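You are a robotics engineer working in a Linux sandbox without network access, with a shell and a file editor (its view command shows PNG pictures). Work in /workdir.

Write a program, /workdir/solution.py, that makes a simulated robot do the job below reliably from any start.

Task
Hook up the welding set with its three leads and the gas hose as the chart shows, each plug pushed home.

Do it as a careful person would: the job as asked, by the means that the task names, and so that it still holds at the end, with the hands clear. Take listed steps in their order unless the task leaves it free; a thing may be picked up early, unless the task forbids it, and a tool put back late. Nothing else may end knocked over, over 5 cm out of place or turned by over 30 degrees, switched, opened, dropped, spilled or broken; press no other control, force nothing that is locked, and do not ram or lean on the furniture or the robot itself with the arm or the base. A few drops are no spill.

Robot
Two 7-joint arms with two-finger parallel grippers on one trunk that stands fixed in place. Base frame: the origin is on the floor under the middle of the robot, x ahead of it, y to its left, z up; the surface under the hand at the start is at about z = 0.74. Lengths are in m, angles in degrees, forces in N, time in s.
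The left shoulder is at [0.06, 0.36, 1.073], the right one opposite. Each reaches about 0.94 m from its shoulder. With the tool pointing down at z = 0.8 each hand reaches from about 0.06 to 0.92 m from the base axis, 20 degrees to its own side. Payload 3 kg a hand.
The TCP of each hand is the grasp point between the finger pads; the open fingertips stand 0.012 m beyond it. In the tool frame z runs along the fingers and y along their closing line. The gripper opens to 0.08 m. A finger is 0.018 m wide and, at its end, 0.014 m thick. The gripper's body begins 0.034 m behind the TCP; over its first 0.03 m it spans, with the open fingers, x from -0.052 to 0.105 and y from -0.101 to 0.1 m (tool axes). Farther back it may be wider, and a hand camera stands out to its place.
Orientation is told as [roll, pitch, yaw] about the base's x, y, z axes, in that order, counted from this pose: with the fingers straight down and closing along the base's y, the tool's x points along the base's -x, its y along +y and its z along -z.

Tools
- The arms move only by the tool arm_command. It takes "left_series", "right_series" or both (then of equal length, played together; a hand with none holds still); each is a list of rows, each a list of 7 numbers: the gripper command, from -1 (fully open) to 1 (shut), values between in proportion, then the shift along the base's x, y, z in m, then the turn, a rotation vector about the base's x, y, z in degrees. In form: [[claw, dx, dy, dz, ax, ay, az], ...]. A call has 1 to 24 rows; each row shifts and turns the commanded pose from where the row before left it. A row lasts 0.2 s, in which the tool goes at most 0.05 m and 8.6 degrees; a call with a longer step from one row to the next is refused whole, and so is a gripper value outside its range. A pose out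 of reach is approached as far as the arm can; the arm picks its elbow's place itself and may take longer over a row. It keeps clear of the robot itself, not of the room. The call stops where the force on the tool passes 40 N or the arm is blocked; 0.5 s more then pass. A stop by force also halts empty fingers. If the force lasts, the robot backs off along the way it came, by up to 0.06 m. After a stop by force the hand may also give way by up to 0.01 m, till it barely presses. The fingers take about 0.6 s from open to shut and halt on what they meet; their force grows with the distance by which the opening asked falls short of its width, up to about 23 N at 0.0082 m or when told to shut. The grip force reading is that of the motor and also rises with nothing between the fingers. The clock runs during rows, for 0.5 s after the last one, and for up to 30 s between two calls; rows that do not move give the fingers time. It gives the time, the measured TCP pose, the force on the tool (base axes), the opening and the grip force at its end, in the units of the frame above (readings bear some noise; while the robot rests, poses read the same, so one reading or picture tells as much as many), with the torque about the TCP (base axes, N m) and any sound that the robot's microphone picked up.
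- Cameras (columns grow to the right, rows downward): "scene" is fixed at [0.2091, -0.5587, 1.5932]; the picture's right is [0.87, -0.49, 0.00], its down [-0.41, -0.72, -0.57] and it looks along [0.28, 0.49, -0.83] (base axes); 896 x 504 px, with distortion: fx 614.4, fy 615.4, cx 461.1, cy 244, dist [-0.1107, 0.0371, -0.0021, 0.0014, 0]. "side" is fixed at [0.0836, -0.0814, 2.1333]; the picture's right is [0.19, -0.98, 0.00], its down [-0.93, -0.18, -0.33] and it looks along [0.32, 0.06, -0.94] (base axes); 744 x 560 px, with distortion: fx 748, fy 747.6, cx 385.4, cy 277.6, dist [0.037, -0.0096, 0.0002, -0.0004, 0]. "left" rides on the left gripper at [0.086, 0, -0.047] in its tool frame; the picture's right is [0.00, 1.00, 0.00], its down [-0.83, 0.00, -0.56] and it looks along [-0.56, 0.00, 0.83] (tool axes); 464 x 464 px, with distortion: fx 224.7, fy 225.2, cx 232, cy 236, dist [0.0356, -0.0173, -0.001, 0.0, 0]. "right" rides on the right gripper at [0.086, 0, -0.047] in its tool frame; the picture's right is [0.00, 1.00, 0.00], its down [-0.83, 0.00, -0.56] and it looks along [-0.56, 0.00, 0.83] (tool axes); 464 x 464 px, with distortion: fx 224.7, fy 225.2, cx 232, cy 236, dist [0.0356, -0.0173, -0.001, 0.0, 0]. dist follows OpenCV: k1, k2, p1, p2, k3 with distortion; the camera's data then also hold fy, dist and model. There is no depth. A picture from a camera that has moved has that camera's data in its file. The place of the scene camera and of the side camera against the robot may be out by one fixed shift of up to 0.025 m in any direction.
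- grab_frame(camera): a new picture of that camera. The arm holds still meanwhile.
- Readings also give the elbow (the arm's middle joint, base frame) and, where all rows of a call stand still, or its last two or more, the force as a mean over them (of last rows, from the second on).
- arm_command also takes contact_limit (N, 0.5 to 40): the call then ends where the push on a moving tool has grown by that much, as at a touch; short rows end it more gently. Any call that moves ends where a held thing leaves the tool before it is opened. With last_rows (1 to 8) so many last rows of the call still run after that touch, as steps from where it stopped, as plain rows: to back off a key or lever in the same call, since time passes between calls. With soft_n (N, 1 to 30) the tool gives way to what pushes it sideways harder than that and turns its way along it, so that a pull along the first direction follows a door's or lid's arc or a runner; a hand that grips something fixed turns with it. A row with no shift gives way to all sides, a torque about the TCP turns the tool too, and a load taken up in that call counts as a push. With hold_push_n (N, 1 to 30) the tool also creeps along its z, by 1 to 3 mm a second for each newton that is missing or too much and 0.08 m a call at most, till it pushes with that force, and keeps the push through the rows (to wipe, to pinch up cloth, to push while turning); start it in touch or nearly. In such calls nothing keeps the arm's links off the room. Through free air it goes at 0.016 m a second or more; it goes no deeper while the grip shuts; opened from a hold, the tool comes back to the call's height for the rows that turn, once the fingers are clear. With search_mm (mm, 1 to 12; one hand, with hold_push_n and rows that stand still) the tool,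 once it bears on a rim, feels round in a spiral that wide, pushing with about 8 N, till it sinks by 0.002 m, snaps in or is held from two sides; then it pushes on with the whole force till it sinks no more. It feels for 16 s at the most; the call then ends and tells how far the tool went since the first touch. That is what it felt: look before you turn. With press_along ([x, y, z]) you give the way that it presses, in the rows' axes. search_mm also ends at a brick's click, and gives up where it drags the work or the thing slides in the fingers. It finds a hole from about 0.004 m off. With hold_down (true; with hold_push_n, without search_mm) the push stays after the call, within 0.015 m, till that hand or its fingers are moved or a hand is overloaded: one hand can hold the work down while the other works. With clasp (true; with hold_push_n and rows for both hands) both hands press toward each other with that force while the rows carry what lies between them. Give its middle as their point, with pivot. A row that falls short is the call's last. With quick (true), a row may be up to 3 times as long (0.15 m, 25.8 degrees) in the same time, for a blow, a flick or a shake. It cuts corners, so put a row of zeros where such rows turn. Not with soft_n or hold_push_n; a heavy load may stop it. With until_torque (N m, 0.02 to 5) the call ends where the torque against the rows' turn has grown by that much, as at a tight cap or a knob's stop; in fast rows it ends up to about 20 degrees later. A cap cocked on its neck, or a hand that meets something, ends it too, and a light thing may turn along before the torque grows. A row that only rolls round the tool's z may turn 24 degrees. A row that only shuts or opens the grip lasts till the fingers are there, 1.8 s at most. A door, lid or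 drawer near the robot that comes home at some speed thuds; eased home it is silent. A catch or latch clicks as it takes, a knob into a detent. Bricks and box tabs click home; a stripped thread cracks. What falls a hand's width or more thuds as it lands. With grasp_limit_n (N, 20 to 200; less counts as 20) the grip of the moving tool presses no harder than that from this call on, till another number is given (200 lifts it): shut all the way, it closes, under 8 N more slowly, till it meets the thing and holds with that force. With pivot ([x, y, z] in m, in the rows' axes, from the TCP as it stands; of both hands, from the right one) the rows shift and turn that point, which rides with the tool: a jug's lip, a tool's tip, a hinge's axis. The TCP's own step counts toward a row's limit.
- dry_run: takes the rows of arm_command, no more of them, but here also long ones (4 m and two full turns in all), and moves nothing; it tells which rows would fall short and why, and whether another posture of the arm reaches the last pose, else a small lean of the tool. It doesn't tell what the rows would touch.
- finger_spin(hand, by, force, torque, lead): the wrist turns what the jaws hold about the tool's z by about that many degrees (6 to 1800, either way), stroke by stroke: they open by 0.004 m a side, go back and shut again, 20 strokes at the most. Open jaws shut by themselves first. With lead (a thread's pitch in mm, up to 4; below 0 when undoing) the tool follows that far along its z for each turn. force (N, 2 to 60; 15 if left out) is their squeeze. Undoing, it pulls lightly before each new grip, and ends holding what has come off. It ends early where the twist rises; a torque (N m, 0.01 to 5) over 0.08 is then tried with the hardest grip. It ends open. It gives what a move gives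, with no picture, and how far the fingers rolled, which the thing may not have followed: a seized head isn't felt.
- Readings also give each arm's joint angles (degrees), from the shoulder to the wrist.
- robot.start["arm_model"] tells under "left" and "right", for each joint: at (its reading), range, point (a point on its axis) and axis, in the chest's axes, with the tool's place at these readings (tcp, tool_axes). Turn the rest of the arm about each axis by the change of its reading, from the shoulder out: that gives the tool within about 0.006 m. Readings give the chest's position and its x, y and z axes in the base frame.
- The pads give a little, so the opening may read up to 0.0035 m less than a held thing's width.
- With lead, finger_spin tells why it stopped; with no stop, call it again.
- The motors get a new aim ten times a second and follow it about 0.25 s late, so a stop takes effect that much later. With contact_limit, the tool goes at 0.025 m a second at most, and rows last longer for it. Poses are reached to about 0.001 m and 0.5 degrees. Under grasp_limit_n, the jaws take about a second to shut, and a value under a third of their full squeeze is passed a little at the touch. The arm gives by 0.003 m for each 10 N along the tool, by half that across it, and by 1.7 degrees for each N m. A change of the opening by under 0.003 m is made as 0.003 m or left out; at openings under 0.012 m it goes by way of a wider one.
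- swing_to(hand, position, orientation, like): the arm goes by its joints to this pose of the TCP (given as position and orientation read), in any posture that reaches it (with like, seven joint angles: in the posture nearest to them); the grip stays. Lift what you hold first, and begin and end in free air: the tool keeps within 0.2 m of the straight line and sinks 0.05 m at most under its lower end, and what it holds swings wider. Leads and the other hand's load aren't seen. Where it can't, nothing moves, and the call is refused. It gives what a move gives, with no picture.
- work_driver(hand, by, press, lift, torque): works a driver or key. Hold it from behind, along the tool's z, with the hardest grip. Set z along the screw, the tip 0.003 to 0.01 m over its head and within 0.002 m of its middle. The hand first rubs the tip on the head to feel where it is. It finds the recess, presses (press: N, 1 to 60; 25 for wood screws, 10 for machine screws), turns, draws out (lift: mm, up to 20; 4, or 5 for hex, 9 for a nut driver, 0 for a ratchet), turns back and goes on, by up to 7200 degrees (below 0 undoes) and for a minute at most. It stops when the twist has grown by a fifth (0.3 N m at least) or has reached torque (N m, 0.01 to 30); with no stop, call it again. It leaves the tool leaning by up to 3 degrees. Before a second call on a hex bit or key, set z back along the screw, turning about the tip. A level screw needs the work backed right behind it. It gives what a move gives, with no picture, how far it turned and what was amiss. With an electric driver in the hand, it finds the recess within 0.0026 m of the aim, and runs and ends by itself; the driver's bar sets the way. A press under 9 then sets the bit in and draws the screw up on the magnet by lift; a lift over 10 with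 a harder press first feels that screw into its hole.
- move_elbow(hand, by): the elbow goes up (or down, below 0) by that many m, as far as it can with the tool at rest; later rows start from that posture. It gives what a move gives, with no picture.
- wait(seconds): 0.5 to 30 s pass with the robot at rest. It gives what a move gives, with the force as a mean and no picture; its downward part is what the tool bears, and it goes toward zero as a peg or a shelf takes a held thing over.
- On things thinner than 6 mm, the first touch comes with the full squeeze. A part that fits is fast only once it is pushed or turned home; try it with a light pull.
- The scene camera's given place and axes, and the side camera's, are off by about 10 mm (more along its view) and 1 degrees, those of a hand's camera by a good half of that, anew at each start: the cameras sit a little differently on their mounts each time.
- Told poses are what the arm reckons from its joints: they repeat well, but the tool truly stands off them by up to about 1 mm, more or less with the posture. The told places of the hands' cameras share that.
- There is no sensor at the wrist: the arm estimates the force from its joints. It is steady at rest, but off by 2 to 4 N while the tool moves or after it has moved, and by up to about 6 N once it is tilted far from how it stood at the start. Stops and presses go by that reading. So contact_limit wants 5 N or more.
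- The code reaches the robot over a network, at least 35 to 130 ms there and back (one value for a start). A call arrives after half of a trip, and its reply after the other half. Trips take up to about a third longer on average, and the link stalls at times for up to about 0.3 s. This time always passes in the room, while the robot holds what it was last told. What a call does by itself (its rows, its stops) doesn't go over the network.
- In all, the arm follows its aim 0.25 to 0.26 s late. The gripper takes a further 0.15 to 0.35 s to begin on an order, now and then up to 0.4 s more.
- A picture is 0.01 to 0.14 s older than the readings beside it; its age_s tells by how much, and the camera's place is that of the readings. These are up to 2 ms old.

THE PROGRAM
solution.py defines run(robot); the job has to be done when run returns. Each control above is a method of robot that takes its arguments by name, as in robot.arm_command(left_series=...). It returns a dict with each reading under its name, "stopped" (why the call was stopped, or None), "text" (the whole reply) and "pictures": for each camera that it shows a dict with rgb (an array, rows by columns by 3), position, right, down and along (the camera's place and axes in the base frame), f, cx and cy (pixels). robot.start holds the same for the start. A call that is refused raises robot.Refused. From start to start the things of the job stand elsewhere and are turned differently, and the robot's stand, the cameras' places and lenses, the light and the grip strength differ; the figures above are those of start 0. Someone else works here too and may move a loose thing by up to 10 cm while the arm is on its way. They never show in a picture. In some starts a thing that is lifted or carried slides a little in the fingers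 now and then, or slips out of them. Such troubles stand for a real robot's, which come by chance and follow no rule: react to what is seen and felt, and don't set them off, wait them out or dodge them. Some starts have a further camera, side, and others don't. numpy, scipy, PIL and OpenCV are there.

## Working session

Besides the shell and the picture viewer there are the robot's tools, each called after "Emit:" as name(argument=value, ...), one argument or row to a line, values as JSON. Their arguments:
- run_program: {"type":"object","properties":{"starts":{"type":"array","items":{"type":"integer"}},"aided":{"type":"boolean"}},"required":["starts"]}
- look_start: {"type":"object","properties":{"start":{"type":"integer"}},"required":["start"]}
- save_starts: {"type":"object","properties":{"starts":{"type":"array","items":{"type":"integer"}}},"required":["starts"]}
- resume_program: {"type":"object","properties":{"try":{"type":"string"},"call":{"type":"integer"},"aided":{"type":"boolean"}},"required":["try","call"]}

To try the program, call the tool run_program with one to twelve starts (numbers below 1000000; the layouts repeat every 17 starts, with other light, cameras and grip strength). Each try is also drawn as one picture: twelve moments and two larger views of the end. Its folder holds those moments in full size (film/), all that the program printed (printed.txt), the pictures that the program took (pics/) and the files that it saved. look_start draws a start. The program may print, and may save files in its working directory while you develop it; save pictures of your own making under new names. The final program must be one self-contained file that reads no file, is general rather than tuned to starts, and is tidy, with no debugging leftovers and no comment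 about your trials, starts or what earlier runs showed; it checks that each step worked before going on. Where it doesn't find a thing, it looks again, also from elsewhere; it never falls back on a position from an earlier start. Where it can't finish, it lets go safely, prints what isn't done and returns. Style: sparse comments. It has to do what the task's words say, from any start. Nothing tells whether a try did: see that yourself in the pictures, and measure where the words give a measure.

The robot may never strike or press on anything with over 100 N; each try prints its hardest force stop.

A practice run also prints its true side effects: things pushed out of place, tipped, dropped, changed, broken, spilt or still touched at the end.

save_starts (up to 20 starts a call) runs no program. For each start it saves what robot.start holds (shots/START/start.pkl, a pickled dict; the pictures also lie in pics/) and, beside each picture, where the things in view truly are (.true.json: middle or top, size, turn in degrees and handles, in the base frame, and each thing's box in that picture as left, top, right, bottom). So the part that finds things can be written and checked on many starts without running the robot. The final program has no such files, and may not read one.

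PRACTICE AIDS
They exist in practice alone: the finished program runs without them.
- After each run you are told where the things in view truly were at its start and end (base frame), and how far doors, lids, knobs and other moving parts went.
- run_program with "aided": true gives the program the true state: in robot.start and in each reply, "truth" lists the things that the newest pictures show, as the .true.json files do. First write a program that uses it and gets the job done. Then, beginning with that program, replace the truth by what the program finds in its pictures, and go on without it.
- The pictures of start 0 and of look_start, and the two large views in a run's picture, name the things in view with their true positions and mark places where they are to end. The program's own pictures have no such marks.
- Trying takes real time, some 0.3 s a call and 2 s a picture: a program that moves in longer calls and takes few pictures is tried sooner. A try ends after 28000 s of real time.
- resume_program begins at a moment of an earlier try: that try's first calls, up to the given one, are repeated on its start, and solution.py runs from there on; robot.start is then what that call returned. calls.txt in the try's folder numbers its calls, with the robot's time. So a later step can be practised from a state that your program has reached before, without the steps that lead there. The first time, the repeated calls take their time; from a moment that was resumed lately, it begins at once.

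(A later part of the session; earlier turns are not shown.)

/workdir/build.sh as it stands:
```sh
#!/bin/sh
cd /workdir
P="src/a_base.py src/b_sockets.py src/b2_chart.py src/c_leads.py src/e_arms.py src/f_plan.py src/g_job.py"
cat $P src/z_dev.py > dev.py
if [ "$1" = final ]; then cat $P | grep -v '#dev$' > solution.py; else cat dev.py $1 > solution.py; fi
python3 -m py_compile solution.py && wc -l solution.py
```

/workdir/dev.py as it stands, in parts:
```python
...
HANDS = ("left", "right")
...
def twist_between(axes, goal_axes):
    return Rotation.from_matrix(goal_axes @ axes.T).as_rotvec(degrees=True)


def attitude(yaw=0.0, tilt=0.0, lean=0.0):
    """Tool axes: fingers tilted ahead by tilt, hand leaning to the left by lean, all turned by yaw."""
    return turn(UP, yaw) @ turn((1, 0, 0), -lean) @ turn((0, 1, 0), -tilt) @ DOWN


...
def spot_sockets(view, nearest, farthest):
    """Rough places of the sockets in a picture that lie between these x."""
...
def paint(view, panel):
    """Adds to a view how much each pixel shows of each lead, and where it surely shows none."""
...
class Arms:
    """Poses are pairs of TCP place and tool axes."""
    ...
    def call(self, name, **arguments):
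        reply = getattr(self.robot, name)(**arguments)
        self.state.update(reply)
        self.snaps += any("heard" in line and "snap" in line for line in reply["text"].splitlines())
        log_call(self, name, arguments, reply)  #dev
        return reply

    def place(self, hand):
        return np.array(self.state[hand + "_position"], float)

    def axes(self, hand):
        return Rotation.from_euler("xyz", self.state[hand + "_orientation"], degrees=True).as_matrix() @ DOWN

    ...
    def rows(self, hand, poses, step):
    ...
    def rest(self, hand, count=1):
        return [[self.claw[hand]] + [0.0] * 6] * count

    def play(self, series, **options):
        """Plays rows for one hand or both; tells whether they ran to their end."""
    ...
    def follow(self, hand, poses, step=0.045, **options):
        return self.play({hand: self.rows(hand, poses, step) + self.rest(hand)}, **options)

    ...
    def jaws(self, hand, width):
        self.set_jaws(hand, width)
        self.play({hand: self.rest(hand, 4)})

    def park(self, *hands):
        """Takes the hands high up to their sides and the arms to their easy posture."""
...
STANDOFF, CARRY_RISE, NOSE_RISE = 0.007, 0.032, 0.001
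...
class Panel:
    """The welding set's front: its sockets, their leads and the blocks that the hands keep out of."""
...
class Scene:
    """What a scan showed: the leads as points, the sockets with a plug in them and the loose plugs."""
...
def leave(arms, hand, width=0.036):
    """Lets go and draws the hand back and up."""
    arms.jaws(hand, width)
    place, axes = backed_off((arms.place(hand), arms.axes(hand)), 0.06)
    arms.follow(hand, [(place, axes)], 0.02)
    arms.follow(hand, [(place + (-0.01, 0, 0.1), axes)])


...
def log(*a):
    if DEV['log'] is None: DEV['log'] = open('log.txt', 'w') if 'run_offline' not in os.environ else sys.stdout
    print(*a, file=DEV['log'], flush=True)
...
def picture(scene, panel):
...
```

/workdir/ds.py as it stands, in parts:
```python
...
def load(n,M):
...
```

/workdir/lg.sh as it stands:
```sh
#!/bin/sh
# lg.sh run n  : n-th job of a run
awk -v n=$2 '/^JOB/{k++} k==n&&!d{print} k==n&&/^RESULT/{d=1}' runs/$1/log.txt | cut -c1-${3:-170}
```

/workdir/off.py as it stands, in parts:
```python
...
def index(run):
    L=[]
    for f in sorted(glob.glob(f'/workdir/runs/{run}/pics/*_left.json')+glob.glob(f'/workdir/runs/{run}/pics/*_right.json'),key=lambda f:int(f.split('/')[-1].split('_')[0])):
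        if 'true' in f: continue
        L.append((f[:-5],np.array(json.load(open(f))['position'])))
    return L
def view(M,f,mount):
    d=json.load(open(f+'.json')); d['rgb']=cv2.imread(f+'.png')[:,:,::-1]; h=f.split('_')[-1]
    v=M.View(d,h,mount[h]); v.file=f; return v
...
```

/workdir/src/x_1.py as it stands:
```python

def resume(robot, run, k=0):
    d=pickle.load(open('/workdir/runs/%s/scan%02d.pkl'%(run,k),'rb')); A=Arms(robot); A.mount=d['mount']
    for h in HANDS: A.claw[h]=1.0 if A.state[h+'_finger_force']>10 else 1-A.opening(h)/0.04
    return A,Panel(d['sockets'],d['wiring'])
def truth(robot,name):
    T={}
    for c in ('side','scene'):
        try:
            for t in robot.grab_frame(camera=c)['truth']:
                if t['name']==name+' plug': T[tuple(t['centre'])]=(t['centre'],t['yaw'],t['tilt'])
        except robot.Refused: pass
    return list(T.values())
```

```bash
cd /workdir; cat mont.py; python3 -c "
import cv2,numpy as np
L=[cv2.imread('runs/017_start11/scan%02d.jpg'%k) for k in (0,8,9,10,11,13)]
print(L[0].shape)
cv2.imwrite('v/a.png',np.vstack([np.hstack(L[i:i+2]) for i in (0,2,4)]))
"; for n in 10 11 12; do ./lg.sh 017_start11 $n 200; done
```

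```text
import sys,cv2,numpy as np
def mont(files,out,cols=3,scale=1.0,rot=True):
    ims=[]
    for f in files:
        im=cv2.imread(f) if isinstance(f,str) else f.copy()
        if rot: im=cv2.rotate(im,cv2.ROTATE_180)
        if scale!=1: im=cv2.resize(im,None,fx=scale,fy=scale,interpolation=cv2.INTER_CUBIC)
        if isinstance(f,str): cv2.putText(im,f.split('/')[-1][:-4],(5,18),0,.55,(0,255,255),1)
        ims.append(im)
    h=max(i.shape[0] for i in ims); w=max(i.shape[1] for i in ims)
    ims=[cv2.copyMakeBorder(i,0,h-i.shape[0],0,w-i.shape[1],0) for i in ims]
    while len(ims)%cols: ims.append(np.zeros_like(ims[0]))
    cv2.imwrite(out,np.vstack([np.hstack(ims[i:i+cols]) for i in range(0,len(ims),cols)]))
if __name__=='__main__':
    mont(sys.argv[4:],sys.argv[1],int(sys.argv[2]),float(sys.argv[3]))
(280, 768, 3)
JOB right yellow [ 0.457  -0.1684  0.75  ] y-31 p0.0 q0.79->4 cost 6.51 crowd 7.21 tilt 28 twist 0 w 0.039
     t555.0 r [ 0.4002 -0.1344  0.8155] [0.3, -28.0, -31.6] F [-0.1, -1.4, 1.4] o 0.039 0.0  
  close 0.67
     t557.5 r [ 0.4178 -0.1432  0.779 ] [0.3, -28.0, -31.6] F [-1.8, 0.0, 0.1] o 0.039 0.0  
     t559.2 r [ 0.4275 -0.1508  0.7574] [-0.3, -28.1, -31.3] F [-2.2, -0.4, 2.2] o 0.039 0.0  
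     t561.0 r [ 0.4275 -0.1508  0.7575] [-0.3, -28.1, -31.3] F [-2.2, -0.3, 2.0] o 0.0186 33.3  
     t564.8 r [ 0.4668 -0.1161  0.7964] [-1.4, -27.3, -0.9] F [-16.7, -19.6, 5.5] o 0.0186 32.7  
     t566.5 r [ 0.4352 -0.1095  0.7959] [0.9, -28.6, 0.4] F [-3.4, -4.5, -0.5] o 0.0186 33.2  
     t568.5 r [ 0.434  -0.1106  0.774 ] [0.8, -28.1, 0.8] F [-2.3, 0.8, 3.1] o 0.0186 32.6 stopped in row 7 (right hand): the force on the tool changed by as much as was asked; the commanded pose now 
     t570.2 r [ 0.4336 -0.1106  0.773 ] [0.7, -28.1, 0.8] F [-2.3, 1.1, 0.3] o 0.0365 0.1  
     t571.8 r [ 0.4047 -0.1115  0.8263] [0.8, -28.1, 0.8] F [-1.1, 0.9, -1.5] o 0.0365 0.0  
RESULT 4 False
JOB right yellow [ 0.4788 -0.1253  0.75  ] y-18 p0.0 q0.81->4 cost 3.51 crowd 3.56 tilt 23 twist 0 w 0.039
     t598.0 r [ 0.4211 -0.1072  0.8175] [0.1, -22.9, -17.8] F [-1.1, -1.3, 0.9] o 0.039 0.1  
  close 0.71
     t600.5 r [ 0.4353 -0.1115  0.78  ] [0.2, -22.9, -18.3] F [-0.7, -0.9, 2.2] o 0.039 0.0  
     t602.5 r [ 0.4457 -0.1148  0.7574] [0.1, -23.0, -17.8] F [-3.2, 0.4, 2.2] o 0.039 0.0  
     t604.2 r [ 0.4455 -0.1149  0.7568] [0.1, -23.0, -17.8] F [-3.8, 0.0, 2.0] o 0.0186 33.4  
     t607.2 r [ 0.4705 -0.1051  0.7968] [-0.3, -22.9, 0.1] F [-10.1, 2.2, 2.2] o 0.0186 33.0  
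     t608.3 r [ 0.4761 -0.1067  0.7961] [-0.1, -23.0, -0.3] F [-12.3, 2.1, 0.7] o 0.0186 32.7  
     t625.1 r [ 0.4753 -0.107   0.7936] [3.0, -23.1, -0.7] F [-11.2, 1.5, 1.3] o 0.0186 32.6  ['the right tool went since the first touch: [-0.0008, -0.0004, -0.0029]']
  found yellow right [-15.1  -0.5  -2.6]
     t626.9 r [ 0.4329 -0.1084  0.7935] [0.6, -23.4, -0.2] F [-1.6, -0.8, -0.4] o 0.0186 32.7  
     t629.0 r [ 0.4299 -0.1062  0.7581] [-0.2, -22.6, 0.1] F [-1.8, 0.1, 0.9] o 0.0186 32.7  
     t630.8 r [ 0.4299 -0.1061  0.7582] [-0.2, -22.6, 0.1] F [-1.9, 0.0, 1.2] o 0.0365 0.0  
     t632.3 r [ 0.4065 -0.1064  0.8131] [-0.2, -22.6, 0.1] F [-1.3, 0.0, 0.1] o 0.0365 0.0  
RESULT 4 False
JOB right yellow [ 0.4703 -0.122   0.75  ] y-21 p0.0 q0.78->4 cost 4.71 crowd 4.11 tilt 28 twist 0 w 0.039
     t658.1 r [ 0.4088 -0.0993  0.8142] [0.1, -28.0, -20.9] F [0.3, -0.1, -0.1] o 0.039 0.0  
  close 0.73
     t660.6 r [ 0.4266 -0.1054  0.779 ] [0.0, -28.0, -20.4] F [-1.6, 1.0, 1.1] o 0.039 0.1  
     t662.5 r [ 0.4378 -0.1097  0.7573] [-0.1, -28.0, -20.9] F [-2.4, 2.5, -0.2] o 0.039 0.0  
     t664.3 r [ 0.4377 -0.1097  0.7574] [-0.1, -28.0, -20.9] F [-2.3, 2.4, -0.4] o 0.0186 33.2  
     t667.5 r [ 0.4711 -0.1051  0.7979] [-0.3, -28.2, 0.6] F [-7.2, 1.9, 3.7] o 0.0186 33.3  
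     t668.6 r [ 0.4755 -0.1068  0.7972] [0.2, -28.1, 0.0] F [-7.9, 3.7, 4.6] o 0.0186 32.7  
     t685.4 r [ 0.4799 -0.1065  0.8029] [5.2, -27.9, -2.3] F [-7.9, 8.6, -0.3] o 0.0186 33.1  ['the right tool went since the first touch: [0.0044, 0.0002, 0.0056]']
  found yellow right [-10.5   0.    6.1]
     t687.2 r [ 0.4331 -0.1099  0.8013] [-0.3, -28.1, -0.3] F [0.2, 3.4, -0.6] o 0.0186 33.6  
     t689.7 r [ 0.4297 -0.1057  0.7592] [0.3, -27.8, -0.2] F [-0.5, -1.4, 0.5] o 0.0186 33.0  
     t691.5 r [ 0.4296 -0.1058  0.7594] [0.3, -27.8, -0.2] F [-0.6, -1.4, 0.7] o 0.0355 0.1  
     t692.9 r [ 0.4029 -0.1072  0.8117] [0.3, -27.8, -0.4] F [1.9, 1.2, -0.9] o 0.0352 0.0  
     t695.0 r [ 0.4088 -0.1165  0.8593] [-0.3, -27.5, -1.2] F [5.8, -0.2, -7.6] o 0.0323 0.0 stopped in row 3 (right hand): the force on the tool passed its limit at 47 N (the readings are from after 
     t696.8 r [ 0.4146 -0.1284  0.8688] [-0.9, -26.4, -1.6] F [4.2, 7.8, -8.2] o 0.0381 3.9 stopped in row 2 (right hand): the force on the tool passed its limit at 50 N (the readings are from after t
     t700.6 r [ 0.3799 -0.4995  1.1198] [-0.2, 0.0, -0.1] F [-0.5, 0.1, -1.7] o 0.0371 0.1  ['stops so far: 2, the hardest at 50 N']
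RESULT 4 False
```

View /workdir/v/a.png

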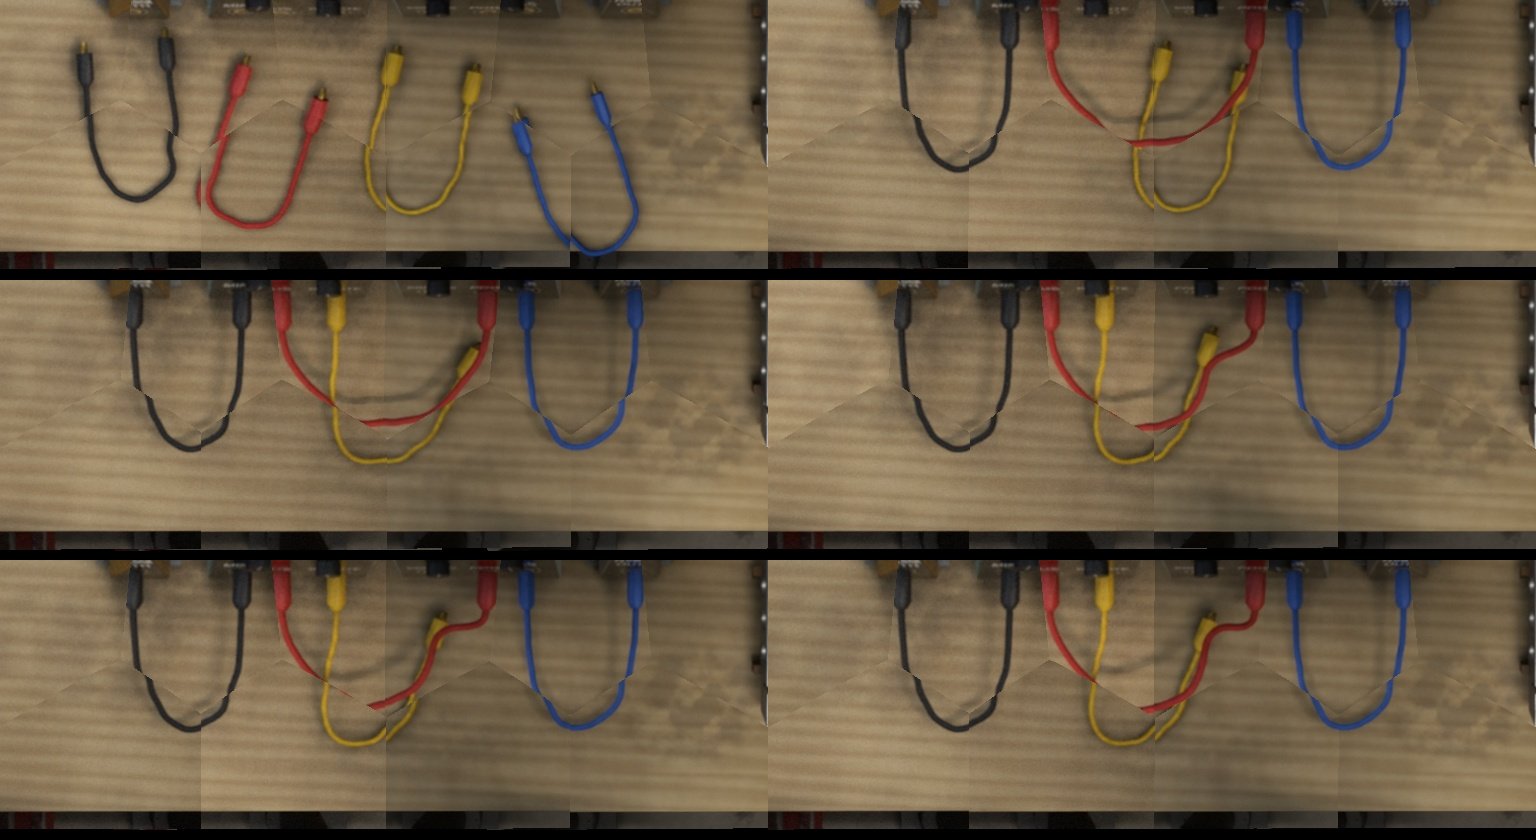

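```bash
cd /workdir; cat ds.py off.py t_plan.py; ls v | head -50; ls shots | head -30
```

```text
import glob,pickle,numpy as np
np.set_printoptions(precision=4,suppress=True,linewidth=170)
RUN={int(d.split('start')[1]):d for d in sorted(glob.glob('/workdir/runs/01[123]_start*'))}
def load(n,M):
    d=RUN[n]; data=pickle.load(open(d+'/data.pkl','rb')); S,m=pickle.load(open(d+'/cal.pkl','rb'))
    V=[]
    for e in data:
        v=M.View(e['pic'],e['hand'],m[e['hand']]); v.tag=e['tag']; v.truth=e['truth']; v.opening=e['opening']; V.append(v)
    T={}
    for v in V:
        for t in v.truth or []:
            if t['name'].endswith('plug'): T[(t['name'],tuple(np.round(t['centre'],3)))]=t
    return V,S,m,list(T.values())
import os; os.environ['run_offline']='1'
import glob,json,pickle,numpy as np,cv2
def index(run):
    L=[]
    for f in sorted(glob.glob(f'/workdir/runs/{run}/pics/*_left.json')+glob.glob(f'/workdir/runs/{run}/pics/*_right.json'),key=lambda f:int(f.split('/')[-1].split('_')[0])):
        if 'true' in f: continue
        L.append((f[:-5],np.array(json.load(open(f))['position'])))
    return L
def view(M,f,mount):
    d=json.load(open(f+'.json')); d['rgb']=cv2.imread(f+'.png')[:,:,::-1]; h=f.split('_')[-1]
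    v=M.View(d,h,mount[h]); v.file=f; return v
def scan(M,run,k):
    """views of scan k, the panel, and the pictures after it up to next scan"""
    d=pickle.load(open(f'/workdir/runs/{run}/scan{k:02d}.pkl','rb')); P=M.Panel(d['sockets'],d['wiring']); L=index(run); n=len(d['places'])
    i=[i for i in range(len(L)-n+1) if all(np.allclose(L[i+j][1],d['places'][j][1],atol=2e-5) for j in range(n))][0]
    V=[M.paint(view(M,f,d['mount']),P) for f,_ in L[i:i+n]]
    return V,P,[M.paint(view(M,f,d['mount']),P) for f,_ in L[i+n:i+n+1]]
import os; os.environ['run_offline']='1'
import dev as M, numpy as np, ds, sys, time
W=('black', 'black', 'red', 'yellow', 'yellow', 'red', 'blue', 'blue')
for n in map(int,sys.argv[1:]):
    V,S,m,T=ds.load(n,M); P=M.Panel(S,W); t=time.time()
    sc=M.Scene([M.paint(v,P) for v in V if v.tag=='top'],P); t1=time.time()
    J=M.plan_jobs(sc,P,M.Counter()); print(n,len(sc.loose),len(J),t1-t,time.time()-t1); M.log_jobs(J); M.picture(sc,P)
for tilt in (28,23,18,12):
    print(tilt,[round(M.hand_room(P,M.Job(M.Grip(sc.loose[0],tilt,0,.02,P.bench),k,P).home),4) for k in range(8)])
a.png
b.png
o.png
scene0.png
scene12.png
scene16.png
scene4.png
scene8.png
side0.png
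side12.png
side16.png
side4.png
side8.png
0
1
10
11
12
13
14
15
16
2
3
4
5
6
7
8
9
```

```bash
cd /workdir; cat > t_all.py <<'E'
import os; os.environ['run_offline']='1'
import dev as M, numpy as np, ds, sys, cv2
W=('black', 'black', 'red', 'yellow', 'yellow', 'red', 'blue', 'blue')
L=[]
for n in range(17):
    V,S,m,T=ds.load(n,M); P=M.Panel(S,W)
    sc=M.Scene([M.paint(v,P) for v in V if v.tag=='top'],P)
    a,b=M.picture(sc,P); b=b[:280]
    for k,s in enumerate(S):
        c=int((P.y+.48-s[1])/.00125); cv2.rectangle(b,(c-6,0),(c+6,16),{'black':(0,0,0),'red':(0,0,255),'yellow':(0,200,220),'blue':(255,80,0)}[W[k]],-1)
    cv2.putText(b,'%d X%.3f Y%.3f'%(n,P.x,P.y),(5,270),0,.8,(0,0,0),2); cv2.rectangle(b,(0,0),(767,279),(128,128,128),1)
    L.append(cv2.resize(b,None,fx=.66,fy=.66,interpolation=cv2.INTER_AREA))
L.append(np.zeros_like(L[0]))
cv2.imwrite('v/all.png',np.vstack([np.hstack(L[i:i+3]) for i in range(0,18,3)]))
E
time python3 t_all.py
```

```text
real	0m40.263s
user	0m40.167s
sys	0m1.266s
```

View /workdir/v/all.png

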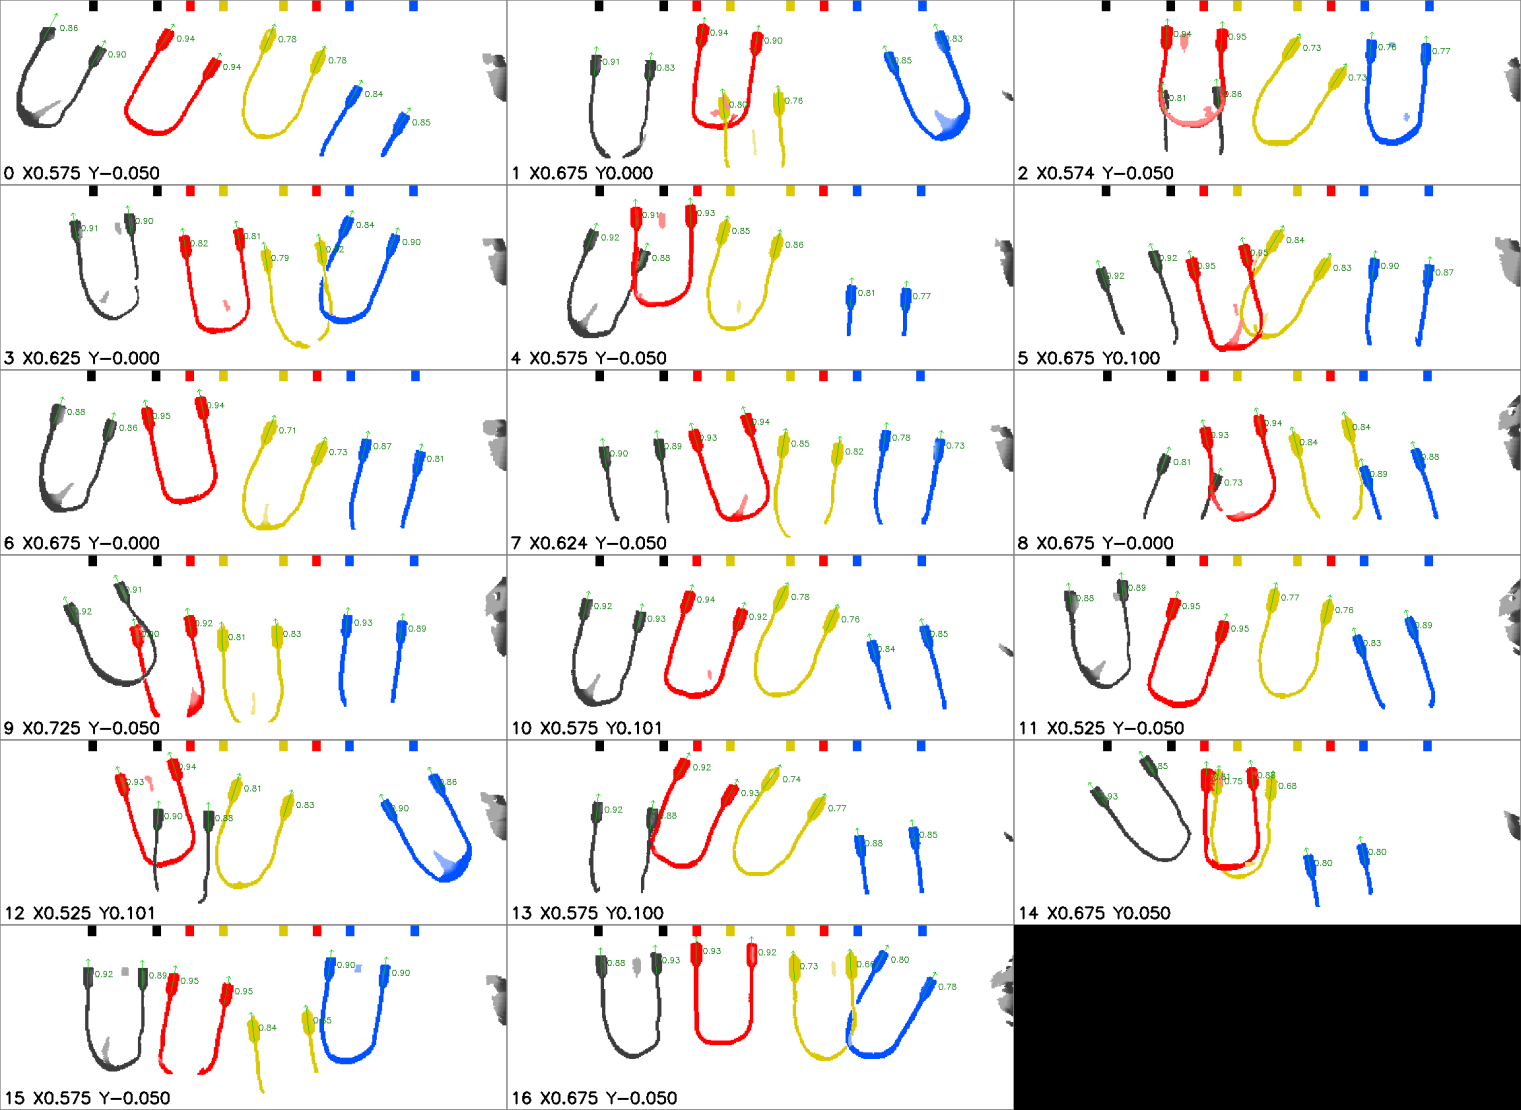

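```bash
cd /workdir
head -3 runs/017_start6/calls.txt; grep -nE ' (47[0-9]|48[0-9]|49[0-9])\.[0-9]' runs/017_start6/calls.txt | cut -c1-200; cat src/x_2.py; cat runs/017_start6/printed.txt | tail -5
```

```text
1 2.4 s arm_command
2 4.8 s arm_command
3 5.0 s grab_frame
252:252 470.3 s arm_command
253:253 471.3 s arm_command
254:254 488.9 s arm_command
255:255 490.3 s arm_command
256:256 491.8 s arm_command
257:257 493.1 s arm_command
258:258 495.8 s arm_command
259:259 497.4 s arm_command
260:260 498.8 s arm_command
def run(robot):
    global log_call
    A,P=resume(robot,'014_start6'); h='left'; lc=log_call
    home=np.array([0.6389,0.1206,0.7979]); R=attitude(0,28)
    for dy,dz,mm in ((0,0,6),(3,-3,6),(-2,-7,6),(0,3,8),(4,0,8)):
        log('TRY',dy,dz); o=np.array([0,dy,dz])/1000
        A.follow(h,[(home+o-[0.017,0,0],R)],0.004)
        A.play({h:A.rest(h,3)},hold_push_n=8,search_mm=mm,press_along=[1,0,0])
        log(truth(robot,'red'))
        if A.snaps: break
        A.follow(h,[(A.place(h)*[0,1,1]+[home[0]-0.019,0,0],R)],0.004)
    log(A.state['text'])
plugged [0, 1, 2, 3, 4, 5, 6, 7]
```

```bash
cd /workdir; cat > /tmp/x.py <<'E'
exec(open('/workdir/src/x_1.py').read())
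def run(robot):
    A,P=resume(robot,'017_start6'); h='right'
    log('sock',P.sockets[4]); log(truth(robot,'yellow'))
    ax=attitude(0,28); p=A.place(h)
    A.play({h:A.rest(h,10)},hold_push_n=18,press_along=[1,0,0])
    log(truth(robot,'yellow'))
    A.jaws(h,0.027)
    log(truth(robot,'yellow'))
    s=P.sockets[4]
    A.follow(h,[(s+[-0.068,0,0.005],ax)],0.005)
    A.jaws(h,0.0095)
    log(truth(robot,'yellow'))
    for F in (10,15,20,25,30):
        A.play({h:A.rest(h,10)},hold_push_n=F,press_along=[1,0,0])
        log(F,truth(robot,'yellow'))
        if A.snaps: break
    for i in range(6):
        if A.snaps: break
        A.follow(h,[(A.place(h)+[0.003,0,0],ax)],0.0005)
        log(truth(robot,'yellow'))
    log(A.state['text'])
    leave(A,h)
    log(truth(robot,'yellow'))
E
./build.sh /tmp/x.py
```

```text
866 solution.py
```

Emit:
resume_program(
  try="runs/017_start6",
  call=254,
  aided=true,
)

```text
start 6: the program ran to its end; ended at 516 s after 29 calls; force stops 0; side effects: none; picture: runs/018_start6/film.png
truly, at the start (base frame, m): black lead middle [0.498, 0.352, 0.746]; black plug middle [0.619, 0.369, 0.75], turned -107.0 degrees; black plug middle [0.589, 0.27, 0.75], turned -107.0 degrees; red lead middle [0.512, 0.129, 0.746]; red plug middle [0.611, 0.201, 0.75], turned -79.0 degrees; red plug middle [0.631, 0.099, 0.75], turned -79.0 degrees; yellow lead middle [0.46, -0.034, 0.745]; yellow plug middle [0.581, -0.029, 0.75], turned -113.0 degrees; yellow plug middle [0.54, -0.125, 0.75], turned -113.0 degrees; blue hose middle [0.432, -0.236, 0.745]; blue plug middle [0.553, -0.212, 0.748], turned -103.0 degrees; blue plug middle [0.529, -0.313, 0.748], turned -103.0 degrees
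truly, at the end (base frame, m): black lead middle [0.551, 0.244, 0.777]; black plug middle [0.66, 0.305, 0.79], turned -90.0 degrees; black plug middle [0.66, 0.183, 0.789], turned -91.0 degrees; red lead middle [0.565, -0.001, 0.779]; red plug middle [0.66, 0.119, 0.79], turned -88.0 degrees; red plug middle [0.661, -0.119, 0.79], turned -92.0 degrees; yellow lead middle [0.542, -0.021, 0.765]; yellow plug middle [0.644, 0.009, 0.75], turned -102.0 degrees; yellow plug middle [0.659, -0.057, 0.789], turned -91.0 degrees; blue hose middle [0.551, -0.243, 0.776]; blue plug middle [0.661, -0.183, 0.789], turned -90.0 degrees; blue plug middle [0.662, -0.305, 0.789], turned -91.0 degrees
```

```bash
cd /workdir; cat runs/018*/log.txt | cut -c1-230
```

```text
sock [ 0.6749 -0.0577  0.7903]
[([0.644, 0.009, 0.75], -102.0, 90), ([0.656, -0.057, 0.791], -90.0, 87)]
     t491.7 r [ 0.6376 -0.0566  0.8002] [-0.7, -27.0, 0.0] F [-17.5, -0.3, -4.4] o 0.0185 29.6  
[([0.644, 0.009, 0.75], -102.0, 90), ([0.656, -0.057, 0.791], -91.0, 87)]
     t494.1 r [ 0.6375 -0.0566  0.8002] [-0.7, -27.0, 0.0] F [-0.5, 2.1, 0.4] o 0.0266 0.1  
[([0.644, 0.009, 0.75], -102.0, 90), ([0.656, -0.057, 0.791], -91.0, 87)]
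     t496.5 r [ 0.6144 -0.0577  0.8008] [0.2, -29.0, 0.1] F [0.2, 1.7, 0.7] o 0.0266 0.1  
     t498.3 r [ 0.6144 -0.0577  0.8008] [0.2, -29.0, 0.1] F [0.1, 1.8, 0.7] o 0.009 0.1  
[([0.644, 0.009, 0.75], -102.0, 90), ([0.656, -0.057, 0.791], -91.0, 87)]
     t501.1 r [ 0.6163 -0.056   0.7999] [0.1, -28.7, 0.4] F [-9.7, 1.8, 1.1] o 0.009 0.5  
10 [([0.644, 0.009, 0.75], -102.0, 90), ([0.656, -0.056, 0.791], -92.0, 88)]
     t503.9 r [ 0.6168 -0.0552  0.7996] [0.0, -28.5, 0.7] F [-15.9, 1.8, 0.7] o 0.0092 0.4  
15 [([0.644, 0.009, 0.75], -102.0, 90), ([0.656, -0.056, 0.791], -93.0, 89)]
     t506.7 r [ 0.6188 -0.0552  0.7988] [0.0, -28.4, 0.7] F [-18.0, 1.8, 0.7] o 0.0092 1.2  
20 [([0.644, 0.009, 0.75], -102.0, 90), ([0.658, -0.056, 0.79], -93.0, 89)]
     t509.5 r [ 0.6229 -0.0562  0.7987] [-0.4, -28.1, 0.4] F [-25.9, -2.3, 1.1] o 0.0118 18.4  ['heard: snap']
25 [([0.644, 0.01, 0.75], -102.0, 90), ([0.659, -0.057, 0.79], -91.0, 90)]
time_s: 509.5
left_position: [0.3795, 0.4995, 1.1206]
left_orientation: [0.2, -0.1, 0.1]
left_ft_force: [-0.7, -1.5, -0.4]
left_mean force: [-0.81, -1.45, -0.42]
left_ft_torque: [0.12, -0.1, 0.19]
left_opening: 0.0801
left_finger_force: 0.0
left_joint angles: [-14.4, -38.4, -7.7, 146.8, -5.2, 71.3, -18.7]
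left_elbow: [-0.071, 0.3379, 1.372]
right_position: [0.6229, -0.0562, 0.7987]
right_orientation: [-0.4, -28.1, 0.4]
right_ft_force: [-25.9, -2.3, 1.1]
right_mean force: [-22.48, -0.97, 0.91]
right_ft_torque: [0.05, 0.31, 0.07]
right_opening: 0.0118
right_finger_force: 18.4
right_joint angles: [-120.9, -41.8, 152.3, 120.9, 8.9, -0.9, 32.0]
right_elbow: [0.2291, -0.152, 1.26]
right joints allow a turn about the tool's z of: [130.0, -290.0]
chest position: [-0.0006, -0.0001, 1.0729]
chest axes: [[1.0, 0.0, 0.0006], [0.0, 1.0, 0.0001], [-0.0006, -0.0001, 1.0]]
heard: snap
     t512.8 r [ 0.6201 -0.0559  0.7998] [-0.5, -28.1, 0.5] F [-0.6, 0.9, -0.1] o 0.0358 0.0  
     t514.2 r [ 0.6043 -0.0572  0.8528] [0.2, -29.0, 0.1] F [-0.3, 2.0, 0.1] o 0.0358 0.1  
[([0.644, 0.009, 0.75], -102.0, 90), ([0.659, -0.057, 0.789], -91.0, 91)]
```

```bash
cd /workdir; cat src/d_kin.py; python3 -c "
import pickle
s=pickle.load(open('shots/0/start.pkl','rb'))
m=s['arm_model']['right']
print(m)
"; cat runs/018*/calls.txt | tail -32 | head -12
```

```text
# Arm kinematics

class Chain:
    def __init__(self, model, chest_place, chest_axes):
        chest_axes = np.array(chest_axes, float).T
        self.at = np.radians(model["at"])
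        self.low, self.high = np.radians(model["range"]).T
        self.points = np.array(model["point"]) @ chest_axes.T + chest_place
        self.pins = np.array([unit(axis) for axis in model["axis"]]) @ chest_axes.T
        self.tcp = chest_axes @ model["tcp"] + chest_place
        self.tool = chest_axes @ np.array(model["tool_axes"]).T

    def forward(self, joints):
        spin, shift, points, pins = np.eye(3), np.zeros(3), [], []
        steps = Rotation.from_rotvec(self.pins * (joints - self.at)[:, None]).as_matrix()
        for point, pin, step in zip(self.points, self.pins, steps):
            points.append(spin @ point + shift)
            pins.append(spin @ pin)
            shift = shift + spin @ (point - step @ point)
            spin = spin @ step
        return spin @ self.tcp + shift, spin @ self.tool, np.array(points), np.array(pins)

    def solve(self, place, axes, seed, margin=0.05):
        """Joint angles near seed that reach the pose inside their ranges, or None."""
        joints = np.array(seed, float)
        low, high = self.low + margin, self.high - margin
        for _ in range(60):
            tcp, tool, points, pins = self.forward(joints)
            error = np.r_[place - tcp, 0.3 * Rotation.from_matrix(axes @ tool.T).as_rotvec()]
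            if np.linalg.norm(error) < 0.001:
                return joints
            jacobian = np.c_[np.cross(pins, tcp - points), 0.3 * pins].T
            for _ in range(2):
                step = jacobian.T @ np.linalg.solve(jacobian @ jacobian.T + 4e-4 * np.eye(6), error)
                jacobian = jacobian * ~(((joints <= low) & (step < 0)) | ((joints >= high) & (step > 0)))
            joints = np.clip(joints + step * min(1.0, 0.35 / (np.abs(step).max() + 1e-9)), low, high)
        return None
{'at': [4.9, -3.32, 3.16, 113.24, 0.19, 70.07, 7.93], 'range': [[-164.0, 164.0], [-99.0, 99.0], [-164.0, 164.0], [6.0, 174.0], [-164.0, 164.0], [-33.0, 179.0], [-209.0, 119.0]], 'point': [[0.06, -0.36, 0.0], [0.06, -0.36, 0.0], [0.0418, -0.3616, 0.3155], [0.1233, -0.35, 0.3202], [0.5086, -0.2957, 0.2669], [0.5086, -0.2957, 0.2669], [0.5958, -0.2834, 0.1599]], 'axis': [[0.0, 0.0, 1.0], [-0.0854, 0.9963, 0.0], [-0.0576, -0.0049, 0.9983], [-0.1401, 0.9901, -0.0032], [0.931, 0.1307, -0.3408], [-0.139, 0.9903, 0.0], [0.0, 0.0, -1.0]], 'slides': [False, False, False, False, False, False, False], 'tcp': [0.5958, -0.2834, 0.0599], 'tool_axes': [[-1.0, -0.001, 0.0], [-0.001, 1.0, 0.0], [0.0, 0.0, -1.0]]}
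252 470.3 s arm_command
253 471.3 s arm_command
254 488.9 s arm_command
255 488.9 s grab_frame
256 489.1 s grab_frame
257 491.7 s arm_command
258 491.8 s grab_frame
259 491.9 s grab_frame
260 494.1 s arm_command
261 494.2 s grab_frame
262 494.3 s grab_frame
263 496.5 s arm_command
```

```bash
cd /workdir; cat > /tmp/x.py <<'E'
def run(robot):
    A=Arms(robot); A.park(*HANDS); h='right'
    J=lambda: log(A.place(h),A.state[h+'_joint angles'],A.state[h+'_elbow'])
    J()
    r=robot.dry_run(right_series=A.rows(h,[(np.array([0.47,-0.1,0.91]),attitude(-23,28))],5.0)); log(r['text'])
    r=robot.dry_run(right_series=A.rows(h,[(np.array([0.3,-0.35,0.8]),attitude(-23,38))],5.0)); log(r['text'])
    p0,a0=A.place(h),A.axes(h)
    def walk(p,a,n=6):
        p0,a0=A.place(h),A.axes(h); tw=twist_between(a0,a)
        for i in range(1,n+1):
            A.follow(h,[(p0+(p-p0)*i/n,Rotation.from_rotvec(tw*i/n,degrees=True).as_matrix()@a0)]); J()
    walk(np.array([0.47,-0.1,0.91]),attitude(-23,28))
    walk(np.array([0.6,-0.06,0.85]),attitude(0,28),3)
    log(A.call('move_elbow',hand=h,by=0.1)['stopped']); J()
    walk(np.array([0.5,-0.06,0.85]),attitude(0,28),2)
    A.park(h); J()
    log('swing')
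    A.call('swing_to',hand=h,position=[0.47,-0.1,0.91],orientation=[0,-28,-23],like=[20,10,10,130,0,20,40]); J()
    walk(np.array([0.6,-0.06,0.85]),attitude(0,28),3)
    walk(np.array([0.5,-0.06,0.85]),attitude(0,28),2)
    A.park(h); J()
    walk(np.array([0.47,-0.4,0.91]),attitude(23,28))
    walk(np.array([0.6,-0.3,0.85]),attitude(0,28),3)
E
./build.sh /tmp/x.py
```

```text
865 solution.py
```

Emit:
run_program(
  starts=[6],
)

```text
start 6: the program ran to its end; ended at 48 s after 34 calls; force stops 0; side effects: none; picture: runs/019_start6/film.png
truly, at the start (base frame, m): black lead middle [0.498, 0.352, 0.746]; black plug middle [0.619, 0.369, 0.75], turned -107.0 degrees; black plug middle [0.589, 0.27, 0.75], turned -107.0 degrees; red lead middle [0.512, 0.129, 0.746]; red plug middle [0.611, 0.201, 0.75], turned -79.0 degrees; red plug middle [0.631, 0.099, 0.75], turned -79.0 degrees; yellow lead middle [0.46, -0.034, 0.745]; yellow plug middle [0.581, -0.029, 0.75], turned -113.0 degrees; yellow plug middle [0.54, -0.125, 0.75], turned -113.0 degrees; blue hose middle [0.432, -0.236, 0.745]; blue plug middle [0.553, -0.212, 0.748], turned -103.0 degrees; blue plug middle [0.529, -0.313, 0.748], turned -103.0 degrees
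truly, at the end (base frame, m): black lead middle [0.498, 0.352, 0.746]; black plug middle [0.619, 0.369, 0.75], turned -107.0 degrees; black plug middle [0.589, 0.27, 0.75], turned -107.0 degrees; red lead middle [0.512, 0.129, 0.746]; red plug middle [0.611, 0.201, 0.75], turned -79.0 degrees; red plug middle [0.631, 0.099, 0.75], turned -79.0 degrees; yellow lead middle [0.46, -0.034, 0.745]; yellow plug middle [0.581, -0.029, 0.75], turned -113.0 degrees; yellow plug middle [0.54, -0.125, 0.75], turned -113.0 degrees; blue hose middle [0.432, -0.236, 0.745]; blue plug middle [0.553, -0.212, 0.748], turned -103.0 degrees; blue plug middle [0.529, -0.313, 0.748], turned -103.0 degrees; long rib middle [0.62, -0.474, 0.769], turned 0.0 degrees; long apron middle [0.62, -0.508, 0.769], turned 0.0 degrees; long rib middle [0.62, -0.542, 0.769], turned 0.0 degrees; long apron middle [0.62, -0.576, 0.769], turned 0.0 degrees
```

```bash
cd /workdir; grep -v '^     t' runs/019*/log.txt | cut -c1-330
```

```text
[ 0.3794 -0.5002  1.1199] [-4.6, -39.6, -16.0, 146.6, -10.6, 72.1, -13.8] [-0.0819, -0.371, 1.3672]
every row is in reach
right hand would fall short: row 1 (row 1: the arm would meet the robot's body; short by 0.214 m and 26.0 degrees; no clear posture reaches the last pose from here; it does with the tool turned by [-11.0, 5.0, -9.0] degrees about the base axes)
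[ 0.3949 -0.4338  1.0856] [-2.5, -41.8, -9.0, 155.1, -7.3, 61.7, -2.3] [-0.09, -0.366, 1.3631]
[ 0.4092 -0.3664  1.0495] [0.8, -40.3, -1.1, 161.4, -3.7, 50.0, 9.6] [-0.0819, -0.3639, 1.3671]
[ 0.4247 -0.2999  1.015 ] [2.8, -34.3, 9.4, 163.9, -2.4, 37.6, 24.1] [-0.0509, -0.352, 1.3801]
[ 0.4395 -0.2327  0.9798] [-0.1, -24.9, 23.0, 162.7, -6.0, 26.2, 42.3] [-0.004, -0.328, 1.3918]
[ 0.4551 -0.1673  0.9454] [-15.6, -14.6, 44.9, 156.8, -23.6, 19.8, 70.1] [0.0529, -0.2981, 1.3939]
[ 0.4703 -0.1002  0.9098] [-27.5, 6.7, 62.1, 143.6, -62.2, 33.2, 110.2] [0.161, -0.33, 1.382]
[ 0.5133 -0.0867  0.8893] [-22.4, 19.7, 54.9, 135.8, -76.6, 35.9, 110.1] [0.2259, -0.355, 1.355]
[ 0.5573 -0.0732  0.8707] [-20.1, 29.8, 51.1, 127.8, -84.4, 36.1, 103.3] [0.2721, -0.369, 1.3209]
[ 0.5995 -0.0603  0.8494] [-16.9, 38.2, 47.0, 119.5, -88.7, 34.5, 95.3] [0.307, -0.3721, 1.2871]
None
[ 0.5991 -0.0599  0.8499] [5.3, 29.4, 21.9, 120.2, -76.6, 21.4, 93.0] [0.278, -0.3088, 1.3112]
[ 0.5499 -0.0597  0.8497] [7.2, 24.2, 21.6, 127.6, -81.1, 20.5, 101.0] [0.254, -0.305, 1.3299]
[ 0.5001 -0.0599  0.8497] [9.1, 19.3, 22.2, 134.5, -84.7, 20.3, 108.4] [0.2301, -0.3011, 1.3461]
[ 0.38   -0.4997  1.1198] [-23.9, -37.8, 0.2, 146.8, 0.2, 71.1, -23.6] [-0.0581, -0.3081, 1.373]
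swing
[ 0.4701 -0.1002  0.9103] [83.3, 4.1, -48.8, 145.1, -52.4, 26.2, 104.5] [0.131, -0.2909, 1.384]
[ 0.5135 -0.0865  0.8898] [75.9, 15.0, -44.7, 140.0, -43.9, 14.5, 90.5] [0.15, -0.24, 1.363]
[ 0.5561 -0.0733  0.8701] [65.5, 22.9, -36.5, 133.5, -38.3, 8.1, 78.4] [0.181, -0.213, 1.3379]
[ 0.6004 -0.0596  0.85  ] [53.2, 29.6, -26.6, 125.8, -34.7, 3.5, 66.7] [0.2209, -0.2061, 1.311]
[ 0.5505 -0.0601  0.8499] [64.2, 26.4, -35.2, 133.6, -38.3, 1.2, 73.1] [0.19, -0.2, 1.3259]
[ 0.4995 -0.0597  0.8502] [79.0, 24.6, -46.6, 140.8, -42.0, -1.0, 80.6] [0.1541, -0.192, 1.3371]
[ 0.3803 -0.4996  1.1198] [-23.9, -37.8, 0.3, 146.7, 0.1, 71.1, -23.9] [-0.0569, -0.3081, 1.3728]
[ 0.3948 -0.4834  1.0849] [-21.1, -37.6, -0.3, 152.6, 2.8, 61.3, -26.4] [-0.0589, -0.3151, 1.3741]
[ 0.4103 -0.4666  1.0499] [-17.7, -35.9, -1.2, 158.1, 6.1, 50.0, -29.7] [-0.054, -0.326, 1.3769]
[ 0.4244 -0.4496  1.015 ] [-13.5, -32.3, -2.4, 162.5, 9.8, 38.3, -34.2] [-0.0369, -0.3402, 1.384]
[ 0.441  -0.4327  0.98  ] [-6.6, -26.2, -5.8, 165.3, 16.2, 25.6, -41.3] [-0.006, -0.361, 1.3933]
[ 0.4552 -0.4166  0.9451] [7.5, -18.6, -15.2, 166.1, 29.7, 13.3, -54.8] [0.038, -0.385, 1.3979]
[ 0.47   -0.3999  0.91  ] [45.1, -10.8, -44.0, 160.3, 71.1, 3.3, -93.4] [0.1002, -0.4009, 1.3951]
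[ 0.5127 -0.3668  0.8894] [53.0, 5.4, -44.4, 148.8, 96.3, 6.5, -100.5] [0.159, -0.324, 1.382]
[ 0.5572 -0.3337  0.8698] [53.5, 18.3, -39.7, 139.3, 102.4, 6.5, -90.5] [0.197, -0.2631, 1.3531]
[ 0.5996 -0.2999  0.8503] [52.1, 28.1, -34.5, 130.6, 98.6, 4.2, -73.2] [0.2249, -0.2242, 1.3199]
```

```bash
cd /workdir; cat runs/017_start10/log.txt | cut -c1-200 | head -30; cat > t_sv.py <<'E'
import off, dev as M, numpy as np, sys
run=sys.argv[1]; L=off.index(run); mount={h:np.zeros(6) for h in M.HANDS}
for f,p in L[:18]:
    v=off.view(M,f,mount); s=M.spot_sockets(v,0.45,0.85)
    print(f.split('/')[-1],p.round(2),[tuple(q[:2].round(3).tolist()) for q in sorted(s,key=lambda q:-q[1])])
E
python3 t_sv.py 017_start10
```

```text
     t17.2 l [0.4301 0.2387 0.8695] [0.1, -22.2, -0.1] F [-0.4, -0.6, 0.5] o 0.08 0.0  
     t21.4 l [0.4196 0.1799 0.8997] [30.5, -8.3, -4.9] F [0.1, -1.9, -0.7] o 0.08 0.1  
     t23.9 l [0.4199 0.2985 0.8999] [-30.3, -8.9, 4.9] F [-1.4, -1.2, 1.2] o 0.08 0.2  
     t31.0 r [ 0.4196 -0.1418  0.8997] [0.1, -4.8, 30.2] F [-0.8, -0.3, 1.6] o 0.08 0.0  
     t33.0 r [ 0.4299 -0.0425  0.8703] [-0.1, -22.4, 0.1] F [0.0, -0.8, 0.2] o 0.08 0.1  
     t39.9 r [ 0.4203 -0.1033  0.8993] [30.4, -8.8, -5.3] F [-0.5, 0.4, -0.1] o 0.08 0.1  
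sockets [[ 0.5741  0.4057  0.7907]
 [ 0.5743  0.2836  0.7905]
 [ 0.5745  0.2206  0.7904]
 [ 0.5746  0.1576  0.7903]
 [ 0.5749  0.0436  0.7898]
 [ 0.575  -0.0194  0.7895]
 [ 0.5752 -0.0823  0.7894]] [ 6  8  9 12 12 10  9] 0.2962109764961724
000_left [0.32 0.34 1.25] [(0.576, 0.404), (0.574, 0.284), (0.574, 0.223), (0.574, 0.049), (0.572, -0.011)]
000_right [ 0.4  -0.01  1.22] [(0.566, 0.28), (0.566, -0.019), (0.566, -0.08), (0.566, -0.199)]
005_left [0.33 0.17 1.06] [(0.578, 0.399), (0.576, 0.279), (0.576, 0.218), (0.576, 0.156), (0.574, 0.046), (0.574, -0.016), (0.574, -0.077)]
008_right [ 0.33 -0.17  1.06] [(0.564, 0.148), (0.564, 0.038), (0.564, -0.024), (0.564, -0.085), (0.564, -0.202)]
011_left [0.34 0.39 0.94] [(0.572, 0.399), (0.57, 0.282), (0.568, 0.223), (0.568, 0.163)]
014_left [0.33 0.24 0.88] [(0.578, 0.4), (0.576, 0.28), (0.574, 0.219), (0.572, 0.159)]
016_left [0.33 0.09 0.94] [(0.572, 0.278), (0.572, 0.217), (0.57, 0.157)]
018_left [0.33 0.16 0.93] [(0.574, 0.399), (0.572, 0.28), (0.572, 0.22)]
021_left [0.33 0.31 0.93] [(0.576, 0.28), (0.576, 0.218), (0.574, 0.158), (0.572, 0.05), (0.57, -0.009), (0.568, -0.067)]
023_left [0.4  0.24 1.04] [(0.574, 0.398), (0.574, 0.281), (0.572, 0.219), (0.572, 0.158), (0.572, 0.048), (0.57, -0.011)]
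027_right [ 0.34 -0.19  0.94] []
029_right [ 0.33 -0.04  0.88] []
031_right [0.33 0.1  0.94] []
034_right [0.33 0.03 0.93] []
036_right [ 0.33 -0.12  0.93] [(0.56, 0.209), (0.56, 0.147), (0.562, -0.019)]
038_right [ 0.4  -0.04  1.04] [(0.566, 0.214), (0.566, 0.153), (0.566, 0.041), (0.566, -0.019), (0.564, -0.08)]
042_left [0.44 0.14 1.05] []
```

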